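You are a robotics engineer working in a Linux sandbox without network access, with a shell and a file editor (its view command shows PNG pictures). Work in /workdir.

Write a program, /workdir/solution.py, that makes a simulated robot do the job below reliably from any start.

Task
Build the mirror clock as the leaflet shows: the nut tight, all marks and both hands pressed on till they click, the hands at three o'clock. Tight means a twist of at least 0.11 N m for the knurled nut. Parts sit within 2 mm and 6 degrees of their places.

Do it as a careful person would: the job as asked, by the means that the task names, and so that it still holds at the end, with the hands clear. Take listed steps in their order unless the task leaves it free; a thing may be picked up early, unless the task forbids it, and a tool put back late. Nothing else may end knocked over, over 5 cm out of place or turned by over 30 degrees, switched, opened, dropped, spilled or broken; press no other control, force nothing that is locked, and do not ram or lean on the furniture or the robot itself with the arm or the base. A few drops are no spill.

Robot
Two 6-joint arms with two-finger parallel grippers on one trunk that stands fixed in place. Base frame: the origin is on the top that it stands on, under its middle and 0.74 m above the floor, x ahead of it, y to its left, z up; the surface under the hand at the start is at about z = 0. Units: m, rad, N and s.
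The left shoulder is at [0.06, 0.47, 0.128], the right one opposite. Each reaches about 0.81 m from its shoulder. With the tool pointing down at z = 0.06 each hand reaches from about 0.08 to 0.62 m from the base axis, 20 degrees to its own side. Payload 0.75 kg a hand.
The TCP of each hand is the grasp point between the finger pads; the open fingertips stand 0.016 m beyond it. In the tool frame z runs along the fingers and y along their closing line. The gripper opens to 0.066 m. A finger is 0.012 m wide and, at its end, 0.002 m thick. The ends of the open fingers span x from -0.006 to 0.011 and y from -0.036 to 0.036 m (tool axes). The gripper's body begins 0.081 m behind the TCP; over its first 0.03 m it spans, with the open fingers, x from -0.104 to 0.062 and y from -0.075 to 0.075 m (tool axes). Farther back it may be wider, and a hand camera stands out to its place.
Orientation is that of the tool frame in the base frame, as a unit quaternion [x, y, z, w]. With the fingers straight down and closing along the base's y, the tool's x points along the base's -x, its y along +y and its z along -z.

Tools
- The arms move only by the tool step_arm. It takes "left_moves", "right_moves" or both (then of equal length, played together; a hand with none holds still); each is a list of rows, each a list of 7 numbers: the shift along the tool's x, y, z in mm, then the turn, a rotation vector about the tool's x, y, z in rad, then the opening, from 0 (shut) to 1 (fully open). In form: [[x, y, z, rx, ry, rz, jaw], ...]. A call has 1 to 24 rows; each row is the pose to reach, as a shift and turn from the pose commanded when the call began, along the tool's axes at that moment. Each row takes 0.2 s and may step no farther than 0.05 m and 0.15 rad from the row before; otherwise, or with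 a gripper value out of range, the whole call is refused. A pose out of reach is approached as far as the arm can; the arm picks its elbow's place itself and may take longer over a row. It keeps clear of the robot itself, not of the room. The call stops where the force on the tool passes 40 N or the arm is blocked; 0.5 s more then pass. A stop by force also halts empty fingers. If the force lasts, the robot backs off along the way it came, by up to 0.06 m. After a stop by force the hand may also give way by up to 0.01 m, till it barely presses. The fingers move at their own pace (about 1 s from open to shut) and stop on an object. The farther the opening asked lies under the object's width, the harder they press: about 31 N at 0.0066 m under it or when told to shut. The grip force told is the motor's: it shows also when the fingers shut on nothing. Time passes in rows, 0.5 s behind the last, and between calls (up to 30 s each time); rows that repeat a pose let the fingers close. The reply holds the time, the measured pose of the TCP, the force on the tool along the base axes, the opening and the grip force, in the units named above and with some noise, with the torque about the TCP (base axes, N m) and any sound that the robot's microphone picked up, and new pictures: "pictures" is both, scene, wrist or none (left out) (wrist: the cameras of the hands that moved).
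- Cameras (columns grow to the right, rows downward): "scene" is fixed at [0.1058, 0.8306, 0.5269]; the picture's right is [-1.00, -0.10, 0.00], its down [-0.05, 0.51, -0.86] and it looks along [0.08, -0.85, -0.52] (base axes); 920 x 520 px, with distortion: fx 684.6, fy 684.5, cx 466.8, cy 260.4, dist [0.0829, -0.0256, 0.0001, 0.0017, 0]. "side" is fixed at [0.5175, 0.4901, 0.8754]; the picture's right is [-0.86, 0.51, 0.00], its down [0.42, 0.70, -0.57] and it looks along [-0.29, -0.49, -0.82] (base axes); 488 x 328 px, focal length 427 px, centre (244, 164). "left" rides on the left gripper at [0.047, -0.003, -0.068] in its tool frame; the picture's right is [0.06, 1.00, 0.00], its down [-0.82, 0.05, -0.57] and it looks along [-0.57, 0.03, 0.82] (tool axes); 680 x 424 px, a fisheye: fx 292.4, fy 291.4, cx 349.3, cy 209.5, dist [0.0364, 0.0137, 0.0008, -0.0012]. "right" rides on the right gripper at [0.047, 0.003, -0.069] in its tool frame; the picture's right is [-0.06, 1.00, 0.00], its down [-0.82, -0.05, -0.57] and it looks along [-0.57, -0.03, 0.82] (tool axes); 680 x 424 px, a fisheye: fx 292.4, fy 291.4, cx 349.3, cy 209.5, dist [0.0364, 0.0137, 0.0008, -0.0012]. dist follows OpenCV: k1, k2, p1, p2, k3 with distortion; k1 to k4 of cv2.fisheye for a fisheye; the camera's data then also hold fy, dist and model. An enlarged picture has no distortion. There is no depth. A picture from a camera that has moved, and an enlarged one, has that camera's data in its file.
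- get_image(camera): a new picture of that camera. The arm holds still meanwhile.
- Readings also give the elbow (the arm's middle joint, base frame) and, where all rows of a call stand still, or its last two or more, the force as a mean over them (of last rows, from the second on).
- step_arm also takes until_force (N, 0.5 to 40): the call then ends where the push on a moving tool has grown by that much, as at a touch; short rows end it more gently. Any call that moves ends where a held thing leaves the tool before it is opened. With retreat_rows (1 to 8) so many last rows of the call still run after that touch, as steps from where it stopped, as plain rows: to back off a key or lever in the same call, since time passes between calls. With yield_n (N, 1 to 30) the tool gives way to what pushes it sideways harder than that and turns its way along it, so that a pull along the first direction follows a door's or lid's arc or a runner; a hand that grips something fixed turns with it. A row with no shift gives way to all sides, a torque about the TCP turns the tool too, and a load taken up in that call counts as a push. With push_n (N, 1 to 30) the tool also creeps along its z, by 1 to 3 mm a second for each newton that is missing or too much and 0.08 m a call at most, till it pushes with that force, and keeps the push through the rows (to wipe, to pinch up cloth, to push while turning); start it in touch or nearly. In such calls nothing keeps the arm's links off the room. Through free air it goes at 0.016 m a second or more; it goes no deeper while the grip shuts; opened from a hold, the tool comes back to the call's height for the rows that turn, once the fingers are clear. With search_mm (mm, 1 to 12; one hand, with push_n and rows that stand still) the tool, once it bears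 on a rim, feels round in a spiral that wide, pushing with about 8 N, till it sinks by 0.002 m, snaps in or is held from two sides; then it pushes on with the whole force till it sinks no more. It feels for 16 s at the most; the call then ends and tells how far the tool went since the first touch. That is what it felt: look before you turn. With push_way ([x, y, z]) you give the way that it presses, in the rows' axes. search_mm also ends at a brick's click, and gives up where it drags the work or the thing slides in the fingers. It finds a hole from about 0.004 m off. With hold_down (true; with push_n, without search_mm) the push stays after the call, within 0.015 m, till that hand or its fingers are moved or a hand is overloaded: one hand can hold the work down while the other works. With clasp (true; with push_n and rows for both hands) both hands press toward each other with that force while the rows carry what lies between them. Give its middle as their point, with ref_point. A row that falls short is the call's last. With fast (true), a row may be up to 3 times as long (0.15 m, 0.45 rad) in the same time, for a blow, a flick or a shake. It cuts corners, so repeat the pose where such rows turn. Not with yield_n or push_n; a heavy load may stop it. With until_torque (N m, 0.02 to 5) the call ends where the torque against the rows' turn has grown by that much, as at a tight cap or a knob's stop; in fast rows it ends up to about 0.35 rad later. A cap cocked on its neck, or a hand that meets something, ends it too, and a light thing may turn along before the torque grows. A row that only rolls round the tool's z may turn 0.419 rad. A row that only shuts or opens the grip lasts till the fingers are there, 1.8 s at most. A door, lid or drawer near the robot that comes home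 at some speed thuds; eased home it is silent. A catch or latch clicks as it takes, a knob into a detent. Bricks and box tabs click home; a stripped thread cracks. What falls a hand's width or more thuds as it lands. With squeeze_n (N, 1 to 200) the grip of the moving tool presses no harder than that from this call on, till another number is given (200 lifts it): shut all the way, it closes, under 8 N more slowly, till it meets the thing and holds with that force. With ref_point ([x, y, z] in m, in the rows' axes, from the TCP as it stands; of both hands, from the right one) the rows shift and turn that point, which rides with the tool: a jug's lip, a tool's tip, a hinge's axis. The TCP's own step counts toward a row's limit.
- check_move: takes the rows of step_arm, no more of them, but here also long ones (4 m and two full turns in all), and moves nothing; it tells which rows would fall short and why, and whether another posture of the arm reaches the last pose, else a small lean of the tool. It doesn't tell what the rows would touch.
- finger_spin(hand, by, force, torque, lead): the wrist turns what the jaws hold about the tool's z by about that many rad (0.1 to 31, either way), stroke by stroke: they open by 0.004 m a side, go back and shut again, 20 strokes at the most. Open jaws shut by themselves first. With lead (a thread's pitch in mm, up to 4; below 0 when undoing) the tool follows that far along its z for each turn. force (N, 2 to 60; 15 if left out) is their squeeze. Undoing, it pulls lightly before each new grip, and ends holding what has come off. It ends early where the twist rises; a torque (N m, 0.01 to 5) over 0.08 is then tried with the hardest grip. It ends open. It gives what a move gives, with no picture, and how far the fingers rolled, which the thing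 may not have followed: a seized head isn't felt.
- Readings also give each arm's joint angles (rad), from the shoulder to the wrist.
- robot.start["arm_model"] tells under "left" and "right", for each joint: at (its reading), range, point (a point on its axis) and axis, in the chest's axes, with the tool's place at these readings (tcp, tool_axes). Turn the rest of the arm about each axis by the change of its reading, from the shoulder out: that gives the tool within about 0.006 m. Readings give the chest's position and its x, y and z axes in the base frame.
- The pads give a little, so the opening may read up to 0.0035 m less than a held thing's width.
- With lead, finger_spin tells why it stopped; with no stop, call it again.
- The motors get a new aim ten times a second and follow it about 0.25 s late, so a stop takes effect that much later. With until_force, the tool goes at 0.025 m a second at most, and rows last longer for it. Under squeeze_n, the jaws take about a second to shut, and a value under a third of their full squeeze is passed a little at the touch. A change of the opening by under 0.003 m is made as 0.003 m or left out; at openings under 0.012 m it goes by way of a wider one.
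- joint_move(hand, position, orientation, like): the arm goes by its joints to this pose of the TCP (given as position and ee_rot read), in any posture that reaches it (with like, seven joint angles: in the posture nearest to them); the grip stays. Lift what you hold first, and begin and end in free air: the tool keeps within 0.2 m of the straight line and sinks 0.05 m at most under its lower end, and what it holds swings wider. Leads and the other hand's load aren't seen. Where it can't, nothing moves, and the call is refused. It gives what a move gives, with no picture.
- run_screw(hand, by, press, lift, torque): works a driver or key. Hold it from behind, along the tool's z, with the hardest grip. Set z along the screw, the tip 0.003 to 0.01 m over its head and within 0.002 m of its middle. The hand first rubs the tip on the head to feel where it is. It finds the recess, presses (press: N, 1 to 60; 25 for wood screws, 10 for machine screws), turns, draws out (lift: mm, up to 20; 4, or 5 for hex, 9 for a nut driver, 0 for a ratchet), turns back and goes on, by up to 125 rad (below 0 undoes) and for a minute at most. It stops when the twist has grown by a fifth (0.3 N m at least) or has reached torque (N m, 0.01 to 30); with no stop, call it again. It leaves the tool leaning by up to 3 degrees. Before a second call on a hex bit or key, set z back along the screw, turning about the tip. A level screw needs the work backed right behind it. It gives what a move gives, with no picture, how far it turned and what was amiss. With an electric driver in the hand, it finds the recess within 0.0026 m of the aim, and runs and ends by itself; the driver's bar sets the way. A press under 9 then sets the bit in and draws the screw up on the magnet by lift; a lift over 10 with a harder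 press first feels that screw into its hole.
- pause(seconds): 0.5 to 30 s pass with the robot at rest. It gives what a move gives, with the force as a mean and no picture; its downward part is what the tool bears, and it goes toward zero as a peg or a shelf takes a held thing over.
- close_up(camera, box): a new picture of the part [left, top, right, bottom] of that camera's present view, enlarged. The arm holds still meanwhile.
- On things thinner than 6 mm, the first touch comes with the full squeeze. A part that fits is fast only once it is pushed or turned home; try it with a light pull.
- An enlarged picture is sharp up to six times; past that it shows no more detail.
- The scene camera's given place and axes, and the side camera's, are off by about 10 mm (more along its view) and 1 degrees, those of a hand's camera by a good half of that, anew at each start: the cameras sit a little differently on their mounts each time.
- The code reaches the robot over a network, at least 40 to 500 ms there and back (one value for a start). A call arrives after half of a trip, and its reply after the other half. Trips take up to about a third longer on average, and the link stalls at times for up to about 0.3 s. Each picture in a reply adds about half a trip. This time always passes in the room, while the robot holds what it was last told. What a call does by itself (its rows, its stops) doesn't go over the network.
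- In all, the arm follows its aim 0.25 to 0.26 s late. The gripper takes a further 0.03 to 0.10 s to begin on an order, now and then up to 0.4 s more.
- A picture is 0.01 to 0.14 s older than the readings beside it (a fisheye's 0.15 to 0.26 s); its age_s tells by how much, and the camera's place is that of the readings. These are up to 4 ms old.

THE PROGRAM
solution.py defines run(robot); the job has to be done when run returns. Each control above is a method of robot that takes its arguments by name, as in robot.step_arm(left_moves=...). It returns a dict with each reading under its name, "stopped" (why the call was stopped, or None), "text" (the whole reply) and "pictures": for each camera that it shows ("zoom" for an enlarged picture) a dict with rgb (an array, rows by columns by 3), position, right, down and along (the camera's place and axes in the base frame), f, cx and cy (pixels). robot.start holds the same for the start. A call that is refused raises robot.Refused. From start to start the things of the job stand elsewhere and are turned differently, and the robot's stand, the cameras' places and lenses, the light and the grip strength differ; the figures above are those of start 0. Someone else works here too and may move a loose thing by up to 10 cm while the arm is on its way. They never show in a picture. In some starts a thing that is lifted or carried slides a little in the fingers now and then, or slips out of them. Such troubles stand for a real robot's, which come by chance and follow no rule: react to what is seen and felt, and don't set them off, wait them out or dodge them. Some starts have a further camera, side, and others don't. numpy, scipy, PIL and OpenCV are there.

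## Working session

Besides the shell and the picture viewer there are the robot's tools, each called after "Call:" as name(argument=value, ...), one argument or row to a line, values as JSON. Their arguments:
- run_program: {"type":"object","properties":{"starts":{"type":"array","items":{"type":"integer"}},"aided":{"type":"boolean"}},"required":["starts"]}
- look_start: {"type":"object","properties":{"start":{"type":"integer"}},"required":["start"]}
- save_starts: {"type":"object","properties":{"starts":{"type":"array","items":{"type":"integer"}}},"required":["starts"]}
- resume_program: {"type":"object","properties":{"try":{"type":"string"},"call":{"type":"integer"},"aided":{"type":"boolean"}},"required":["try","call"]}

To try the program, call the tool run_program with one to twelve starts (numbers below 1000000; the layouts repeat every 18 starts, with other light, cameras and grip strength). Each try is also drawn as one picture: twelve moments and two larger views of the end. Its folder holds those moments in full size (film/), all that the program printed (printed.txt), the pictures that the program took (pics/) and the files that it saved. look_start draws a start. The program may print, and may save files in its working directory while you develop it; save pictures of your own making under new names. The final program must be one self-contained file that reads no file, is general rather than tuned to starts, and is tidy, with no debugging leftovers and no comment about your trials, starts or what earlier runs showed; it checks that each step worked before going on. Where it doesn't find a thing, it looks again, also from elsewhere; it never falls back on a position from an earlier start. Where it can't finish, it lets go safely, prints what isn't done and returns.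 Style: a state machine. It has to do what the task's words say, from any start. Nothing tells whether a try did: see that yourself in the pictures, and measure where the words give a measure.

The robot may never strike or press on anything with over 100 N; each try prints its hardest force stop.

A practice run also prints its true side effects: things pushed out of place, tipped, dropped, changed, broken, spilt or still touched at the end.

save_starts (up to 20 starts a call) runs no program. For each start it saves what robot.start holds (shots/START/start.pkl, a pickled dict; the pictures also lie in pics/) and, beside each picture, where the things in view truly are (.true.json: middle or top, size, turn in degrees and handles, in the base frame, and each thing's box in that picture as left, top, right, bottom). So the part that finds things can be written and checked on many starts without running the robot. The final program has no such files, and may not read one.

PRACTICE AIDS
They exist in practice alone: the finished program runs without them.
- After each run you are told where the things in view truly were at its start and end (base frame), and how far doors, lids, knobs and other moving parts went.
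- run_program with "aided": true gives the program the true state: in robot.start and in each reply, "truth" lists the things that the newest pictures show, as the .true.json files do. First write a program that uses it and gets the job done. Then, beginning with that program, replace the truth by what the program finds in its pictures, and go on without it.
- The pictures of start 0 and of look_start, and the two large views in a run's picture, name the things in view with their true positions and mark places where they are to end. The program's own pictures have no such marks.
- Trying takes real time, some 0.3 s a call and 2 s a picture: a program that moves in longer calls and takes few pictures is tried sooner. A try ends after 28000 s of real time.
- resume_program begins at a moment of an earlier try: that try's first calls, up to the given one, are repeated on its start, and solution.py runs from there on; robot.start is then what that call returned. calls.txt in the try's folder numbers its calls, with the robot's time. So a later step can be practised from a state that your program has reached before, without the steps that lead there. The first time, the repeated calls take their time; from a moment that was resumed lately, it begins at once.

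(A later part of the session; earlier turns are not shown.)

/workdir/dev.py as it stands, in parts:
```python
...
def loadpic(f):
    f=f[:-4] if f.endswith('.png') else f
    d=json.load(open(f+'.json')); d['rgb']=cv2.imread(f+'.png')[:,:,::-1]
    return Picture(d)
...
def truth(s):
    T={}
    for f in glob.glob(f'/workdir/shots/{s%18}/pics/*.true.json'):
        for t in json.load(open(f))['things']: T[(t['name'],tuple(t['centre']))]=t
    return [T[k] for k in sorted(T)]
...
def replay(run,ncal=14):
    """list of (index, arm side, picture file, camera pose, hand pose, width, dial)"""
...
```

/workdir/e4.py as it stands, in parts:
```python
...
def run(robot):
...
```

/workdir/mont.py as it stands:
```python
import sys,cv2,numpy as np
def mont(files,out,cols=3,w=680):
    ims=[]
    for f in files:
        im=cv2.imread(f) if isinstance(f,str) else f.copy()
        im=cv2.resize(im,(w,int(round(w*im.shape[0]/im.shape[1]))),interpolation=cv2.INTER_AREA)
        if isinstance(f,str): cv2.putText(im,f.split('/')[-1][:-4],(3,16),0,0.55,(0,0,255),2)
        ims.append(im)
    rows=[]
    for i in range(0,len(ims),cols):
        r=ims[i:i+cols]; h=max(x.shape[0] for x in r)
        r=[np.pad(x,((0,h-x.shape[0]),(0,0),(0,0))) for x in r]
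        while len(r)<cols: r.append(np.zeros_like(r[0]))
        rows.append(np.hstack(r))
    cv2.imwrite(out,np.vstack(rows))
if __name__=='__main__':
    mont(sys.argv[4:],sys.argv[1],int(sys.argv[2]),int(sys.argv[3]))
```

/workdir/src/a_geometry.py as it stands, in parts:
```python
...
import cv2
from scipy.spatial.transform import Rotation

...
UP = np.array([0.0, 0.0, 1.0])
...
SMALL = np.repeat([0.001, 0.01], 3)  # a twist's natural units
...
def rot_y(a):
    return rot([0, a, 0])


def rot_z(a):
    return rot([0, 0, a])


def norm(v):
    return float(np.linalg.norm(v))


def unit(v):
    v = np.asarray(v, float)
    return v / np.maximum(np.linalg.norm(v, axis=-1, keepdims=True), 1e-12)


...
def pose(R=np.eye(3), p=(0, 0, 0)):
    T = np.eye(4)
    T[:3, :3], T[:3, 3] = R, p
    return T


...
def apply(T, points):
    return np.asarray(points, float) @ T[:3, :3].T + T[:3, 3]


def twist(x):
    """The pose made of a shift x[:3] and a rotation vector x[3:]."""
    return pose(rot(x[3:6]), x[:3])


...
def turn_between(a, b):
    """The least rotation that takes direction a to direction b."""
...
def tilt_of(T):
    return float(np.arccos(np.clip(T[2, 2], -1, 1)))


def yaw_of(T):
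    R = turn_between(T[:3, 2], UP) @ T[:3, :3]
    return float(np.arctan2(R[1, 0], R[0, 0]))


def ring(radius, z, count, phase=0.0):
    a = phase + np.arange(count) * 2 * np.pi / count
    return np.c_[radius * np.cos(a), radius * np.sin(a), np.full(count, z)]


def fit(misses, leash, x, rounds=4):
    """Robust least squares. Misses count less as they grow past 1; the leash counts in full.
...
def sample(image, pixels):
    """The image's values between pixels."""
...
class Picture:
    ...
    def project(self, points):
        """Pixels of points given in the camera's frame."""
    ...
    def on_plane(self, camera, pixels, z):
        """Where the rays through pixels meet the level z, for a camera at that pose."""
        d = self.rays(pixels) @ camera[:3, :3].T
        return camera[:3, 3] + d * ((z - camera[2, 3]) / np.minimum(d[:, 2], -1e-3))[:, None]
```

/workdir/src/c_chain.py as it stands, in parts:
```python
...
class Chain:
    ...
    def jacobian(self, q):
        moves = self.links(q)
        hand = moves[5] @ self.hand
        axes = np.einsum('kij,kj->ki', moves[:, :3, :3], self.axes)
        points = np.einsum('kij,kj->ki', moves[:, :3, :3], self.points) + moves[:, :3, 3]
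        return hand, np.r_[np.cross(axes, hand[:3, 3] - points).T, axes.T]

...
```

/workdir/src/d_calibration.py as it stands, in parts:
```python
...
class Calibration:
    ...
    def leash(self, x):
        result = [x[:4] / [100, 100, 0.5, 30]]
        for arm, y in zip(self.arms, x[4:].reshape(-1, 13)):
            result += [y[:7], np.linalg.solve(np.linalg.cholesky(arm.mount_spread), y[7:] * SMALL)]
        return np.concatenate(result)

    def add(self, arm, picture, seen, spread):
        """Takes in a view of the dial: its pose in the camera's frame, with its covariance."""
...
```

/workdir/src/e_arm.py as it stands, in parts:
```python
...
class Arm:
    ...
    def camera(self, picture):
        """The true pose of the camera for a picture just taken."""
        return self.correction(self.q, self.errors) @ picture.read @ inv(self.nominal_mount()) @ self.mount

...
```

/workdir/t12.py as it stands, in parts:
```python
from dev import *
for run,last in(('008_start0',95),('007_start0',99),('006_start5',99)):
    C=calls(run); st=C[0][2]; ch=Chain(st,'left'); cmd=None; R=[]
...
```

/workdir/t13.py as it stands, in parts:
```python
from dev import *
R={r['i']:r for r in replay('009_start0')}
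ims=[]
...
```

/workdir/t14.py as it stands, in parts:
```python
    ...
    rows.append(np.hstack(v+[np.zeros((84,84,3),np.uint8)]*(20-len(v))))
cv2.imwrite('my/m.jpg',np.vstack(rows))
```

View /workdir/my/m2.jpg

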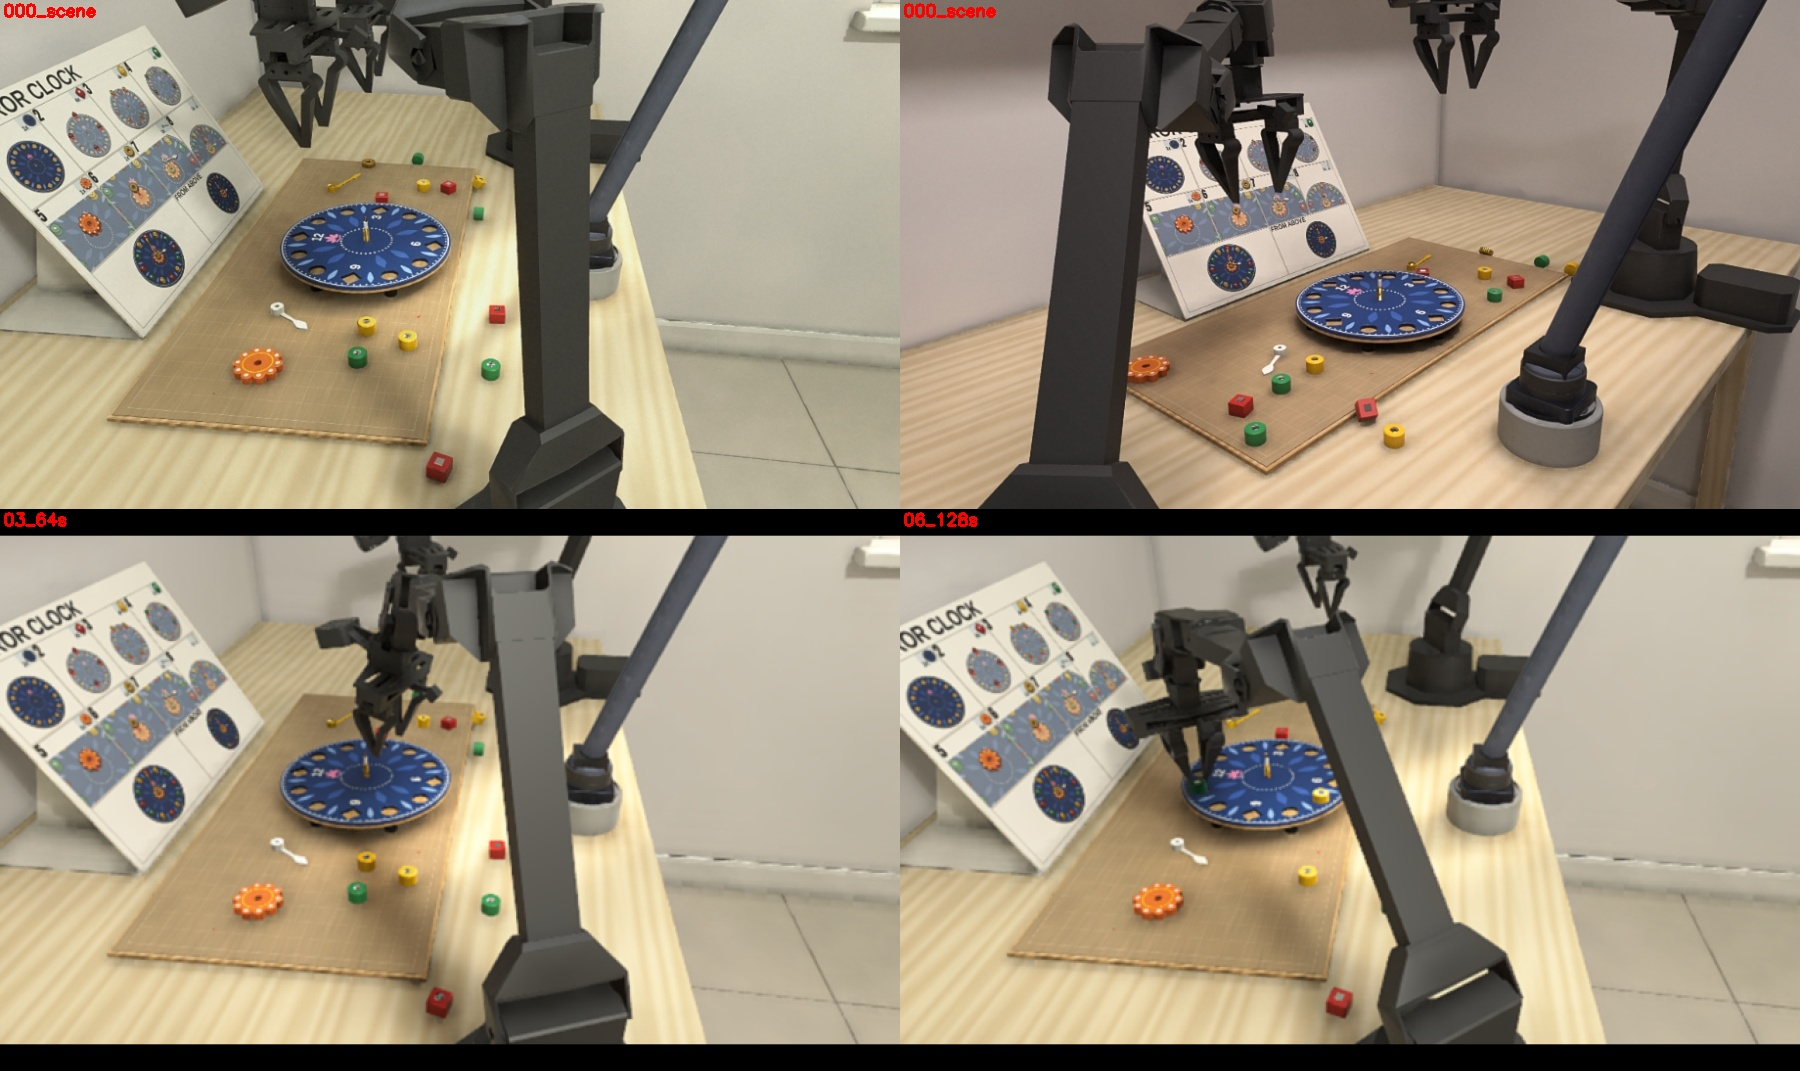

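```bash
cd /workdir && cat > src/f_parts.py <<'EOF'


# ---------------------------------------------------------------- the parts and how they look
# Part frame: origin in the middle of the underside (of a hand's hub), z up, x along a hand's blade or to a lobe.

MAT_Z = 0.008


def turned(*levels, count=32, phase=0.0):
    """The corners of a solid of revolution, given as (radius, height) levels."""
    return np.concatenate([ring(radius, z, count, phase) for radius, z in levels])


def plate(half_outline, thickness):
    return np.array([(x, side * y, z) for x, y in half_outline for side in (-1, 1) for z in (0, thickness)])


def postures(tilts, ways, turns):
    """Orientations to try: each tilt toward each of several ways, with each turn about the part's own axis."""
    return np.array([rot_z(way) @ rot_y(np.radians(tilt)) @ rot_z(turn - way)
                     for tilt in tilts
                     for way in (np.arange(ways) * 2 * np.pi / ways if tilt % 180 else [0])
                     for turn in (np.add(turns, way) if tilt == 90 else turns)])


class Kind:
    """A kind of part: convex solids, rings of another colour and rims of holes on its top, sizes in millimetres."""

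    def __init__(self, name, colour, solids, inlays, rims, grip, symmetry, orientations):
        self.name, self.colour, self.orientations = name, colour, orientations
        self.solids, self.inlays, self.rims = ([0.001 * np.asarray(x) for x in group] for group in (solids, inlays, rims))
        self.corners = np.concatenate(self.solids)
        self.height = self.corners[:, 2].max()
        self.middle = np.array([0, 0, self.height / 2])
        self.grip = 0.001 * grip  # width between the fingers
        self.symmetry = symmetry  # the turn that leaves it the same, or 0 if it is round


def round_mark(colour):
    return Kind(colour + ' mark', colour, [turned((11, 0), (11, 15), (10, 16))], [ring(4.4, 16, 32)], [],
                22, 0, postures((0, 20, 40, 90, 180), 18, [0]))


def clock_hand(name, colour, hub, stem, leaf, rims):
    return Kind(name, colour, [turned(*hub), plate(stem, 1.5), plate(leaf, 1.5)], [], rims,
                17, 2 * np.pi, postures([0], 1, np.radians(np.arange(0, 360, 3))))


YELLOW, GREEN = round_mark('yellow'), round_mark('green')
RED = Kind('red mark', 'red', [turned((14.1, 0), (14.1, 15), (12.7, 16), count=4, phase=np.pi / 4)],
           [ring(5.6, 16, 4, np.pi / 4)], [], 20, np.pi / 2,
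           postures((0, 20, 40, 90, 180), 18, np.radians(np.arange(0, 90, 10))))
ROSETTE = Kind('rosette', 'orange', [turned((22.7, 0), (22.7, 9))]
               + [turned((6.5, 0), (6.5, 9), (5.6, 10), count=16) + lobe for lobe in ring(21, 0, 10)],
               [ring(2.5, 10, 12) + dot for dot in ring(22.5, 0, 10)], [], 50, np.pi / 5,
               postures((0, 15), 8, np.radians(np.arange(0, 36, 4))))
NUT = Kind('nut', 'yellow', [turned((11.6, 0), (12.4, 0.8), (12.4, 8.2), (11.6, 9))], [], [ring(5.2, 9, 32)],
           25, 0, postures((0, 20, 40, 90), 12, [0]))
HOUR_HAND = clock_hand('hour hand', 'white', [(8.5, 0), (8.5, 9.5), (8, 10)], [(6, 3), (34, 1.8)],
                       [(33, 1.8), (39, 6), (44, 7), (49, 5.2), (56, 0.5)], [ring(2.7, 10, 24)])
MINUTE_HAND = clock_hand('minute hand', 'yellow', [(8.5, 0), (8.5, 10.5), (7.5, 11.2), (5, 12.3), (1.5, 13)],
                         [(6, 3), (56, 1.8)], [(55.5, 1.8), (62, 4.3), (68, 5), (73, 3.6), (79.5, 0.4)], [])
KINDS = [RED, YELLOW, GREEN, ROSETTE, NUT, HOUR_HAND, MINUTE_HAND]


def tones(rgb, blur):
    """Per pixel: red over green, green over blue and brightness, as logarithms."""
    c = np.log(cv2.GaussianBlur(rgb.astype(np.float32), (0, 0), blur) + 8)
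    return np.dstack([c[..., 0] - c[..., 1], c[..., 1] - c[..., 2], c[..., 1]])


def colour_masks(picture):
    """For each colour of part, the pixels that have it."""
    red, yellow, light = np.moveaxis(tones(picture.rgb, 0.6 if picture.fisheye else 1.5), -1, 0)
    wood = (red > -0.05) & (red < 0.42) & (yellow > 0.08) & (yellow < 0.62) & (light > 4)
    red_0, yellow_0, light_0 = ([np.median(x[wood]) for x in (red, yellow, light)] if wood.mean() > 0.05 else (0.2, 0.3, 4.9))
    warm = red - red_0
    return {'red': (warm > 0.42) & (yellow < 0.42 * red) & (light > 2.7),
            'orange': (warm > 0.25) & (yellow > 0.35 * red) & (yellow < 1.7 * red),
            'green': (warm < -0.3) & (yellow > 0.02) & (light > 3.2),
            'yellow': (yellow > yellow_0 + 0.27) & (yellow > 1.5 * red) & (red > -0.12) & (light > 3.3),
            'white': (yellow + red < 0.45 * (yellow_0 + red_0) - 0.02) & (yellow + red > -0.22) & (light > light_0 - 0.15)}


class Blob:
    """A patch of one colour, measured on the level `z` of the base frame."""

    def __init__(self, colour, contour, picture, camera, z):
        self.colour, self.contour, self.z = colour, contour, z
        flat = picture.on_plane(camera, contour, z)[:, :2].astype(np.float32)
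        (x, y), sides, _ = cv2.minAreaRect(flat)
        self.place = np.array([x, y, z])
        self.area, self.length, self.width = cv2.contourArea(flat), max(sides), min(sides)
        self.whole = bool(picture.inside(contour, 3).all())

    def kinds(self):
        """The kinds of part that it may be."""
        def fits(kind):
            if kind in (HOUR_HAND, MINUTE_HAND):
                return 0.75 < self.length / np.ptp(kind.corners[:, 0]) < 1.35 and self.width < 0.034 and self.area > 250e-6
            if kind is ROSETTE:
                return 0.04 < self.length < 0.085 and self.area > 500e-6
            return 0.017 < self.length < 0.05 and self.width > 0.011 and self.area > 150e-6
        return [kind for kind in KINDS if kind.colour == self.colour and fits(kind)]


def find_blobs(picture, camera, z):
    blobs = []
    size = 3 if picture.fisheye else 9
    for colour, mask in colour_masks(picture).items():
        mask = cv2.morphologyEx(mask.astype(np.uint8), cv2.MORPH_CLOSE, np.ones((size, size), np.uint8))
        if not picture.fisheye:
            mask = cv2.morphologyEx(mask, cv2.MORPH_OPEN, np.ones((5, 5), np.uint8))
        for contour in cv2.findContours(mask, cv2.RETR_EXTERNAL, cv2.CHAIN_APPROX_NONE)[0]:
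            if cv2.contourArea(contour) > 4 * size * size:
                blobs.append(Blob(colour, contour[:, 0].astype(float), picture, camera, z))
    return blobs


def guess_poses(kind, blob, picture, camera, count):
    """The poses, in the camera's frame, whose outline best matches a blob's; no two are alike."""
    rays = picture.rays(blob.contour)
    aim = turn_between(UP, rays.mean(0))
    rays = rays @ aim
    ways = ring(1, 0, 36)[:, :2]
    seen = (rays[:, :2] / rays[:, 2:] @ ways.T).max(0)
    distance = norm(blob.place - camera[:3, 3])
    middle = (kind.corners.min(0) + kind.corners.max(0)) / 2
    orientations = camera[:3, :3].T @ kind.orientations
    corners = (kind.corners - middle) @ np.swapaxes(aim.T @ orientations, 1, 2)
    reach = (corners[..., :2] / (distance + corners[..., 2:]) @ ways.T).max(1)
    basis = np.concatenate([reach[..., None], np.broadcast_to(ways, (len(reach), 36, 2))], -1)
    solution = np.linalg.pinv(basis) @ seen
    miss = distance * np.std(np.einsum('kij,kj->ki', basis, solution) - seen, axis=1)
    places = np.c_[solution[:, 1:], np.ones(len(miss))] @ aim.T * (distance / solution[:, :1]) - orientations @ middle
    poses = []
    for k in np.argsort(miss + 0.001 * np.abs(solution[:, 0] - 1)):
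        if all(T[:3, 2] @ orientations[k, :, 2] < 0.85 or (kind.symmetry > 4 and T[:3, 0] @ orientations[k, :, 0] < 0)
               for T in poses):
            poses.append(pose(orientations[k], places[k]))
            if len(poses) == count:
                break
    return poses


def behind_fingers(points, eye, width):
    """Which points of the hand frame the fingers hide from the eye."""
    p = points[:, None] + np.linspace(0.01, 0.5, 50)[:, None] * (eye - points)[:, None]
    x, y, z = p[..., 0], np.abs(p[..., 1]) - width / 2, p[..., 2]
    return ((z > -0.001) & (y > 0.0012) & (y < 0.003 + 0.5 * z) & (x > -0.0066 - 0.3 * z) & (x < 0.0062 + 0.2 * z)).any(1)


class Fitter:
    """Fits parts to the edges of one close picture. Poses are in the camera's frame."""

    def __init__(self, picture, mount, width):
        self.picture, self.mount, self.width = picture, mount, width
        self.tones = tones(picture.rgb, 1.0)
        bins = np.clip((self.tones - [-1.6, -1.6, 2.0]) / [0.1, 0.1, 0.25], 0, [35, 43, 15]).astype(int)
        self.bins = np.ravel_multi_index(np.moveaxis(bins, -1, 0), (36, 44, 16))

    def pixels(self, T, points):
        return self.picture.project(apply(T, points))

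    def faces_camera(self, kind, T):
        return T[:3, 2] @ unit(apply(T, 2 * kind.middle)) < -0.25

    def scale(self, kind, T):
        """Pixels per metre at the part."""
        return self.picture.f[0] / apply(T, kind.middle)[2]

    def likeness(self, kind, T):
        """How much each pixel is coloured like the part rather than like what is round it, from 0 to 1."""
        body, inlay = np.zeros((2, *self.bins.shape), np.uint8)
        for solid in kind.solids:
            cv2.fillConvexPoly(body, cv2.convexHull(np.round(self.pixels(T, solid)).astype(np.int32)), 1)
        for curve in (kind.inlays if self.faces_camera(kind, T) else []):
            cv2.fillPoly(inlay, [np.round(self.pixels(T, curve)).astype(np.int32)], 1)
        body[inlay > 0] = 0
        gap = 0.0006 * self.scale(kind, T)
        inside = cv2.distanceTransform(body, cv2.DIST_L2, 3) > gap
        outside = cv2.distanceTransform(1 - body, cv2.DIST_L2, 3)
        shares = []
        for region in (inside, (outside > gap) & (outside < 10 * gap)):
            counts = np.bincount(self.bins[region], minlength=36 * 44 * 16).reshape(36, 44, 16) / max(region.sum(), 1)
            shares.append(gaussian_filter(counts, (0.6, 0.6, 0.8)).ravel() + 1e-6)
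        return (shares[0] / (shares[0] + shares[1])).astype(np.float32)[self.bins]

    def outline(self, kind, T):
        """Visible points of the part's edges, their normals away from its colour, and whether the colour changes there."""
        curves = []
        for solid in kind.solids:
            pixels = self.pixels(T, solid).astype(np.float32)
            order = cv2.convexHull(pixels, returnPoints=False)[:, 0]
            curves.append((solid[order], pixels[order], 1))
        hulls = [pixels for _, pixels, _ in curves]
        if self.faces_camera(kind, T):
            curves += [(curve, self.pixels(T, curve), -1) for curve in kind.inlays]
            curves += [(curve, self.pixels(T, curve), 0) for curve in kind.rims]
        spacing = 0.0009 * self.scale(kind, T)
        result = []
        for points, pixels, sense in curves:
            sides = np.roll(pixels, -1, 0) - pixels
            ends = np.r_[0, np.cumsum(np.linalg.norm(sides, axis=1))]
            along = np.interp(np.arange(spacing / 2, ends[-1], spacing), ends, np.arange(len(ends)))
            k, share = along.astype(int) % len(points), along[:, None] % 1
            here = pixels[k] + share * sides[k]
            normals = unit(sides[k])[:, ::-1] * [1, -1]
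            normals *= (sense or 1) * np.sign(((here - pixels.mean(0)) * normals).sum(1))[:, None]
            free = np.array([sense < 1 or all(hull is pixels or cv2.pointPolygonTest(hull, tuple(map(float, u)), True) < -2
                                              for hull in hulls) for u in here], bool)
            spots = points[k] + share * (np.roll(points, -1, 0) - points)[k]
            result.append(np.c_[spots, normals, np.full(len(k), abs(sense))][free])
        result = np.concatenate(result)
        shown = self.picture.inside(self.pixels(T, result[:, :3]), 4)
        shown &= ~behind_fingers(apply(self.mount @ T, result[:, :3]), self.mount[:3, 3], self.width)
        return result[shown, :3], result[shown, 3:5], result[shown, 5] > 0

    def edges(self, likeness, pixels, normals, coloured, reach):
        """For each point, how far along its normal the best edge lies, and how strong that edge is."""
        steps = np.arange(-int(reach) - 3, int(reach) + 4)
        line = pixels[:, None] + steps[:, None] * normals[:, None]

        def change(values):
            return values[:, :-4] + values[:, 1:-3] - values[:, 3:-1] - values[:, 4:]
        contrast = np.linalg.norm(change(sample(self.tones, line)) * [1, 1, 0.7], axis=-1) / 2
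        contrast = contrast / (contrast + 0.2)
        fall = change(sample(likeness, line)) / 2
        strength = np.where(coloured[:, None], contrast * np.clip(0.3 + fall, 0.05, 1), 0.7 * contrast)
        k = 1 + np.argmax((strength * np.exp(-0.4 * (steps[2:-2] / reach) ** 2))[:, 1:-1], 1)
        before, best, after = (strength[np.arange(len(k)), k + d] for d in (-1, 0, 1))
        return steps[2:-2][k] + np.clip(0.5 * (before - after) / np.minimum(before + after - 2 * best, -1e-6), -1, 1), best

    def refine(self, kind, T, leash, reaches=(0.002, 0.0012, 0.0007, 0.0004)):
        """The part's pose near T, and the share of its edges that the picture bears out."""
        for reach in reaches:
            points, normals, coloured = self.outline(kind, T)
            if len(points) < 20:
                return T, 0.0
            scale, pixels = self.scale(kind, T), self.pixels(T, points)
            shift, strength = self.edges(self.likeness(kind, T), pixels, normals, coloured, max(3.0, reach * scale))
            seen, weight = pixels + shift[:, None] * normals, np.minimum(strength / 0.3, 1) / (0.25 * reach * scale)

            def moved(x):
                return T @ pose(p=kind.middle) @ twist(x * SMALL) @ pose(p=-kind.middle)
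            x = fit(lambda x: ((self.pixels(moved(x), points) - seen) * normals).sum(1) * weight,
                    lambda x: np.r_[leash(moved(x)), x / 20], np.zeros(6), 2)[0]
            T = moved(x)
        miss = ((self.pixels(T, points) - seen) * normals).sum(1) / scale
        return T, float(np.mean(np.minimum(strength / 0.25, 1) * np.exp(-0.5 * (miss / 0.00022) ** 2)))
EOF
sed -i 's/^from scipy.spatial.transform import Rotation/from scipy.ndimage import gaussian_filter\nfrom scipy.spatial.transform import Rotation/' src/a_geometry.py
cat >> dev.py <<'EOF'
def drawfit(F,kind,T,label='',size=420):
    im=np.ascontiguousarray(F.picture.rgb[:,:,::-1]); P,N,c=F.outline(kind,T)
    for u in F.pixels(T,P): cv2.circle(im,tuple(np.round(u*8).astype(int)),12,(255,0,255),-1,cv2.LINE_AA,3)
    cv2.putText(im,label,(5,30),0,0.9,(0,0,0),5); cv2.putText(im,label,(5,30),0,0.9,(255,255,255),2)
    return im
def locate(F,cam,kinds,place,n=4):
    best=None
    for b in sorted(find_blobs(F.picture,cam,place[2]),key=lambda b:norm(b.place-place)):
        ks=[k for k in b.kinds() if k in kinds]
        for k in ks:
            for T in guess_poses(k,b,F.picture,cam,n):
                T,s=F.refine(k,T,lambda T:np.zeros(0))
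                if best is None or s>best[2]: best=(k,T,s)
        if ks: break
    return best
BYNAME={'centre rosette':ROSETTE,'hour hand':HOUR_HAND,'minute hand':MINUTE_HAND,'knurled nut':NUT,'red diamond mark':RED,'yellow round mark':YELLOW,'green round mark':GREEN}
EOF
cat > t15.py <<'EOF'
from dev import *
import time
ims=[]
for run,s in(('009_start0',0),('009_start12',12),('008_start0',0)):
  for r in replay(run):
    if not r['zoom']: continue
    p=loadpic(r['file']); aim=p.on_plane(r['cam'],[[340,340]],0.013)[0]
    t=min(truth(s),key=lambda t:norm(np.array(t['centre'])-aim))
    if norm(np.array(t['centre'])-aim)>0.012: continue
    k=BYNAME[t['name']]; F=Fitter(p,r['mount'],r['width']); t0=time.time()
    b=locate(F,r['cam'],[k],np.array(t['centre']))
    if b is None: print(r['file'],'none'); ims.append(p.rgb[:,:,::-1]); continue
    W=r['cam']@b[1]; print(run[4:],r['i'],k.name,'score %.2f'%b[2],'pos',(W[:3,3]*1000).round(1),'tilt %.1f yaw %.1f'%(np.degrees(tilt_of(W)),np.degrees(yaw_of(W))),t['centre'],t['yaw'],'%.1fs'%(time.time()-t0))
    ims.append(drawfit(F,k,b[1],f"{r['i']} {b[2]:.2f}"))
mont([ims[i] for i in(0,2,3,5,6,7,8,9,11,17,19,26)],'my/m.jpg',4,450)
EOF
python3 t15.py
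```

```text
start0 15 rosette score 0.71 pos [376.8 243.   11. ] tilt 0.6 yaw 4.4 [0.378, 0.243, 0.013] -49.0 0.1s
start0 17 rosette score 0.69 pos [376.9 243.4  11. ] tilt 0.7 yaw 4.4 [0.378, 0.243, 0.013] -49.0 0.1s
start0 19 rosette score 0.34 pos [378.5 242.5   6.6] tilt 8.1 yaw 8.1 [0.378, 0.243, 0.013] -49.0 0.1s
start0 21 hour hand score 0.61 pos [390.1 135.7   9.2] tilt 2.6 yaw 146.9 [0.372, 0.149, 0.013] 147.0 0.1s
start0 23 hour hand score 0.63 pos [390.7 137.9   7.3] tilt 5.9 yaw 148.8 [0.372, 0.149, 0.013] 147.0 0.1s
start0 25 hour hand score 0.57 pos [389.6 134.5   8.4] tilt 2.4 yaw 147.0 [0.372, 0.149, 0.013] 147.0 0.1s
start0 153 nut score 0.64 pos [ 372.5 -327.9   10.3] tilt 36.4 yaw -5.4 [0.374, -0.329, 0.013] 102.0 0.1s
start0 155 nut score 0.78 pos [ 370.4 -329.9    9.2] tilt 2.7 yaw 5.4 [0.374, -0.329, 0.013] 102.0 0.1s
start0 157 nut score 0.87 pos [ 367.6 -328.1   12. ] tilt 0.4 yaw 2.5 [0.374, -0.329, 0.013] 102.0 0.1s
start0 159 minute hand score 0.58 pos [ 410.1 -218.5   10.2] tilt 4.4 yaw -114.4 [0.399, -0.248, 0.015] 155.0 0.1s
start0 161 minute hand score 0.55 pos [ 410.2 -218.7   10.9] tilt 6.2 yaw -115.7 [0.399, -0.248, 0.015] 155.0 0.1s
start0 163 minute hand score 0.55 pos [ 414.6 -219.4    4.2] tilt 7.3 yaw -122.6 [0.399, -0.248, 0.015] 155.0 0.1s
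start12 15 rosette score 0.70 pos [291.5 241.1  10.8] tilt 0.7 yaw 5.7 [0.289, 0.242, 0.013] -156.0 0.1s
start12 17 rosette score 0.69 pos [291.7 240.5  10.3] tilt 0.4 yaw 5.8 [0.289, 0.242, 0.013] -156.0 0.1s
start12 19 rosette score 0.38 pos [293.1 242.    6. ] tilt 7.6 yaw 6.4 [0.289, 0.242, 0.013] -156.0 0.1s
start12 21 hour hand score 0.65 pos [317.9 155.4   8.9] tilt 2.6 yaw 174.4 [0.292, 0.159, 0.013] 175.0 0.1s
start12 23 hour hand score 0.65 pos [317.8 156.    8.6] tilt 3.0 yaw 175.3 [0.292, 0.159, 0.013] 175.0 0.1s
start12 25 hour hand score 0.59 pos [316.6 149.8   3.6] tilt 11.4 yaw 168.0 [0.292, 0.159, 0.013] 175.0 0.1s
start12 181 nut score 0.65 pos [ 245.3 -348.3    8.5] tilt 4.1 yaw -1.9 [0.245, -0.347, 0.013] -174.0 0.1s
start12 183 nut score 0.65 pos [ 241.8 -347.9    9.4] tilt 36.0 yaw 6.9 [0.245, -0.347, 0.013] -174.0 0.1s
start12 185 nut score 0.88 pos [ 243.1 -348.7   12. ] tilt 0.4 yaw 3.9 [0.245, -0.347, 0.013] -174.0 0.1s
start12 187 minute hand score 0.63 pos [ 317.2 -236.3   11.3] tilt 8.9 yaw 130.5 [0.294, -0.207, 0.015] 41.0 0.1s
start12 189 minute hand score 0.73 pos [ 316.4 -236.5    4.5] tilt 5.4 yaw 130.5 [0.294, -0.207, 0.015] 41.0 0.1s
start12 191 minute hand score 0.53 pos [ 320.2 -238.3    7.9] tilt 6.8 yaw 129.5 [0.294, -0.207, 0.015] 41.0 0.1s
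start0 14 yellow mark score 0.98 pos [268.7 163.6  25.3] tilt 178.0 yaw -89.3 [0.272, 0.162, 0.016] 29.0 0.1s
start0 19 yellow mark score 0.96 pos [268.9 163.4  24.4] tilt 178.1 yaw -87.6 [0.272, 0.162, 0.016] 29.0 0.1s
start0 21 yellow mark score 0.88 pos [270.9 164.6  24.4] tilt 177.9 yaw -111.3 [0.272, 0.162, 0.016] 29.0 0.1s
start0 47 green mark score 0.98 pos [267.1 221.4  25. ] tilt 177.8 yaw -87.1 [0.27, 0.22, 0.016] 46.0 0.1s
start0 52 green mark score 0.94 pos [267.6 221.3  24. ] tilt 178.0 yaw -78.4 [0.27, 0.22, 0.016] 46.0 0.1s
start0 54 green mark score 0.89 pos [269.3 222.   23.6] tilt 179.1 yaw 138.0 [0.27, 0.22, 0.016] 46.0 0.1s
start0 78 green mark score 0.95 pos [113.9 215.2  16.5] tilt 178.3 yaw -154.7 [0.117, 0.213, 0.008] 60.0 0.1s
start0 84 green mark score 0.86 pos [114.3 214.7  15.8] tilt 178.8 yaw -145.8 [0.117, 0.213, 0.008] 60.0 0.1s
start0 86 green mark score 0.86 pos [116.5 217.   17. ] tilt 172.8 yaw -153.8 [0.117, 0.213, 0.008] 60.0 0.1s
start0 105 yellow mark score 0.99 pos [214.9 184.6  25. ] tilt 178.6 yaw -106.5 [0.218, 0.183, 0.016] 1.0 0.1s
start0 113 yellow mark score 0.97 pos [214.9 184.7  24.4] tilt 177.7 yaw -113.3 [0.218, 0.183, 0.016] 1.0 0.1s
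start0 115 yellow mark score 0.90 pos [217.  185.6  24.2] tilt 177.5 yaw -97.0 [0.218, 0.183, 0.016] 1.0 0.1s
```

View /workdir/my/m.jpg

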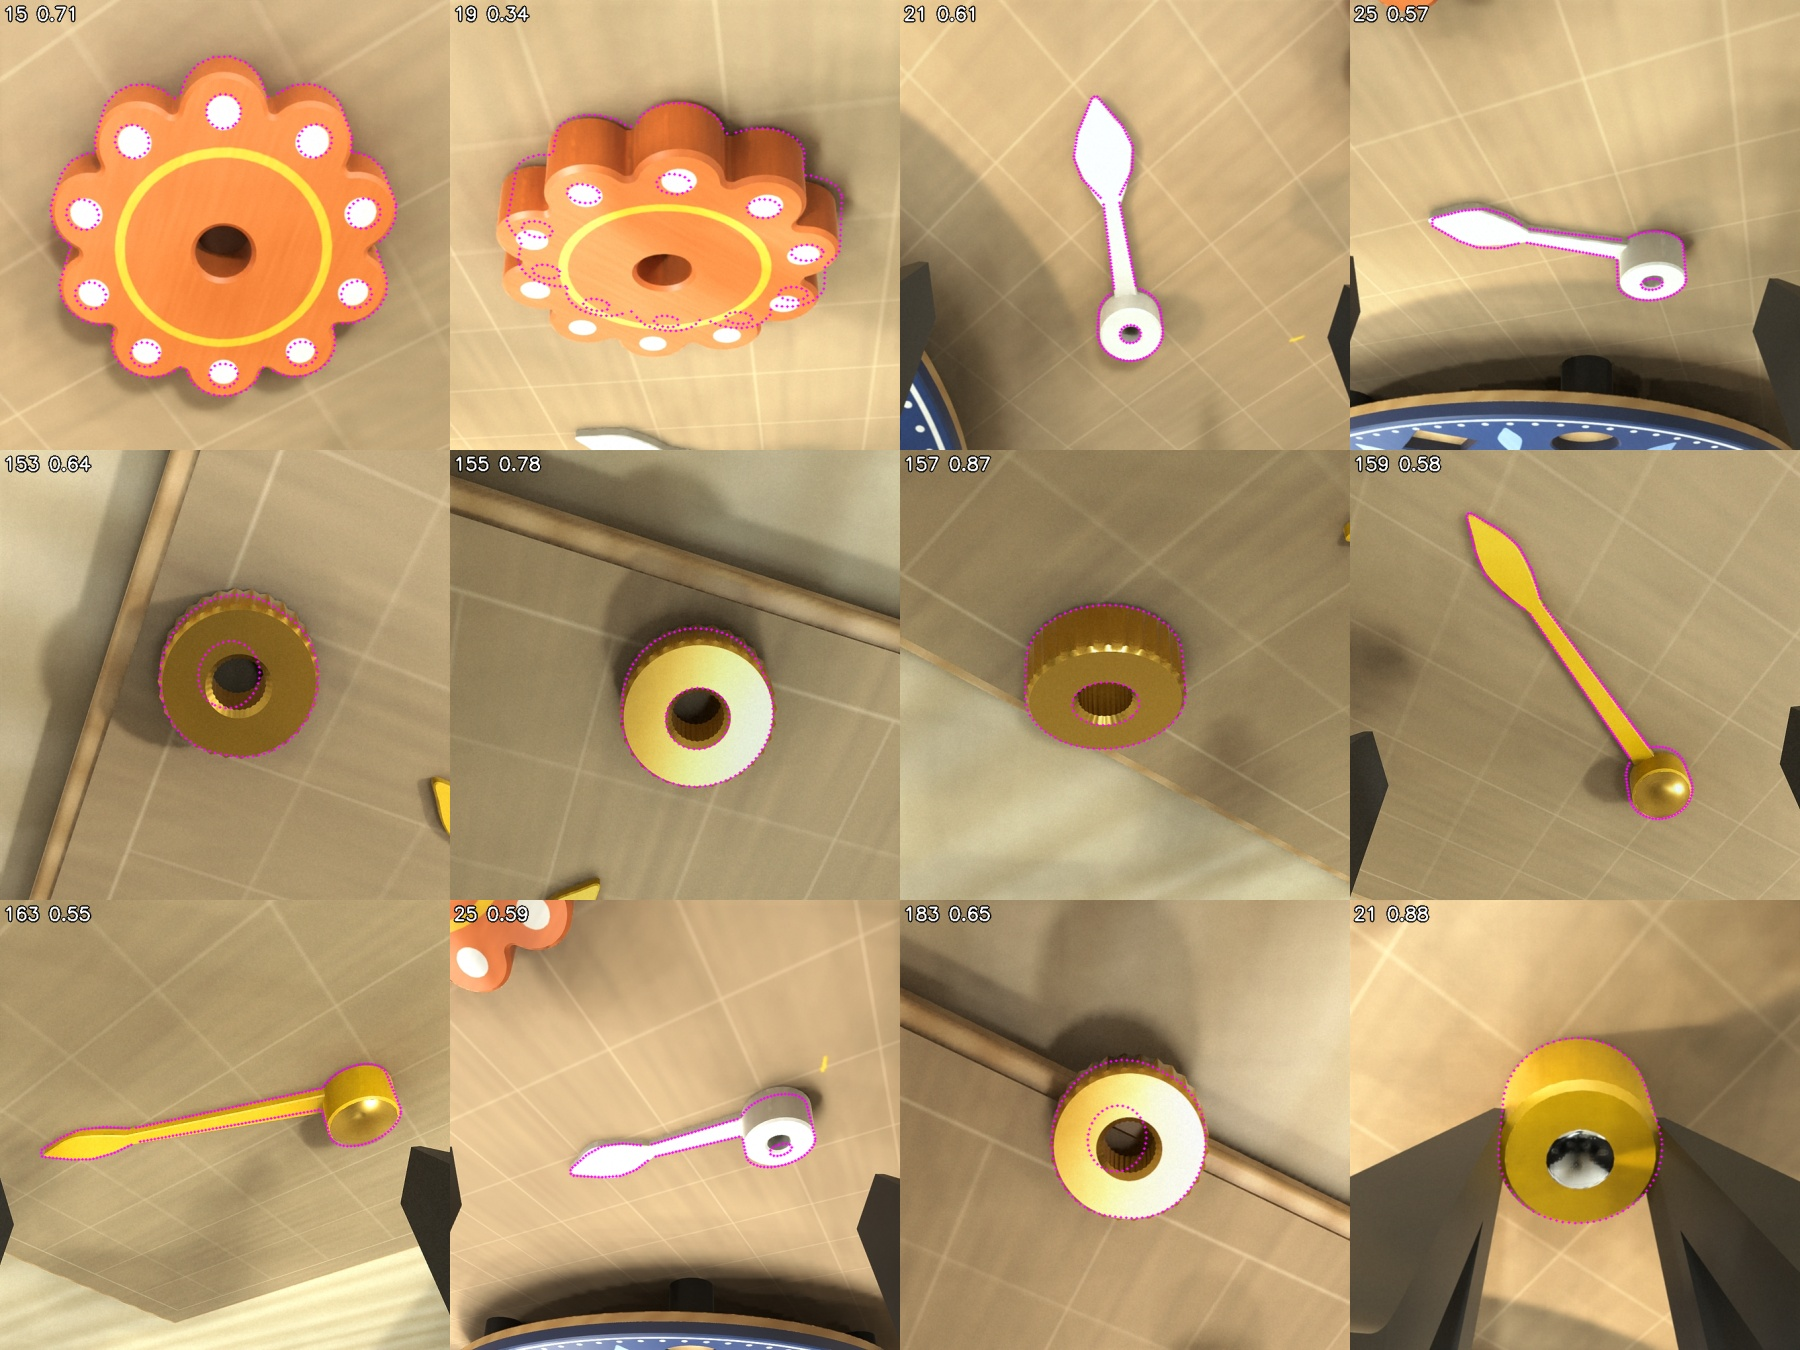

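```bash
cd /workdir && ls && wc -l src/* *.py
```

```text
__pycache__
bx.sh
dev.py
devrobot.py
e1.py
e2.py
e3.py
e4.py
exp_arm.py
exp_base.py
mont.py
my
pics
runs
shots
solution.py
src
start0
t1.py
t10.py
t11.py
t12.py
t13.py
t14.py
t15.py
t2.py
t3.py
t4.py
t5.py
t6.py
t7.py
t8.py
t9.py
xbase.py
   185 src/a_geometry.py
   180 src/b_dial.py
    82 src/c_chain.py
   102 src/d_calibration.py
   161 src/e_arm.py
   250 src/f_parts.py
    95 dev.py
    37 devrobot.py
    33 e1.py
    24 e2.py
    30 e3.py
    39 e4.py
    24 exp_arm.py
    21 exp_base.py
    17 mont.py
   820 solution.py
    16 t1.py
    22 t10.py
    21 t11.py
    16 t12.py
     7 t13.py
    17 t14.py
    15 t15.py
    16 t2.py
    29 t3.py
    42 t4.py
    10 t5.py
    53 t6.py
    28 t7.py
    25 t8.py
    32 t9.py
    35 xbase.py
  2484 total
```

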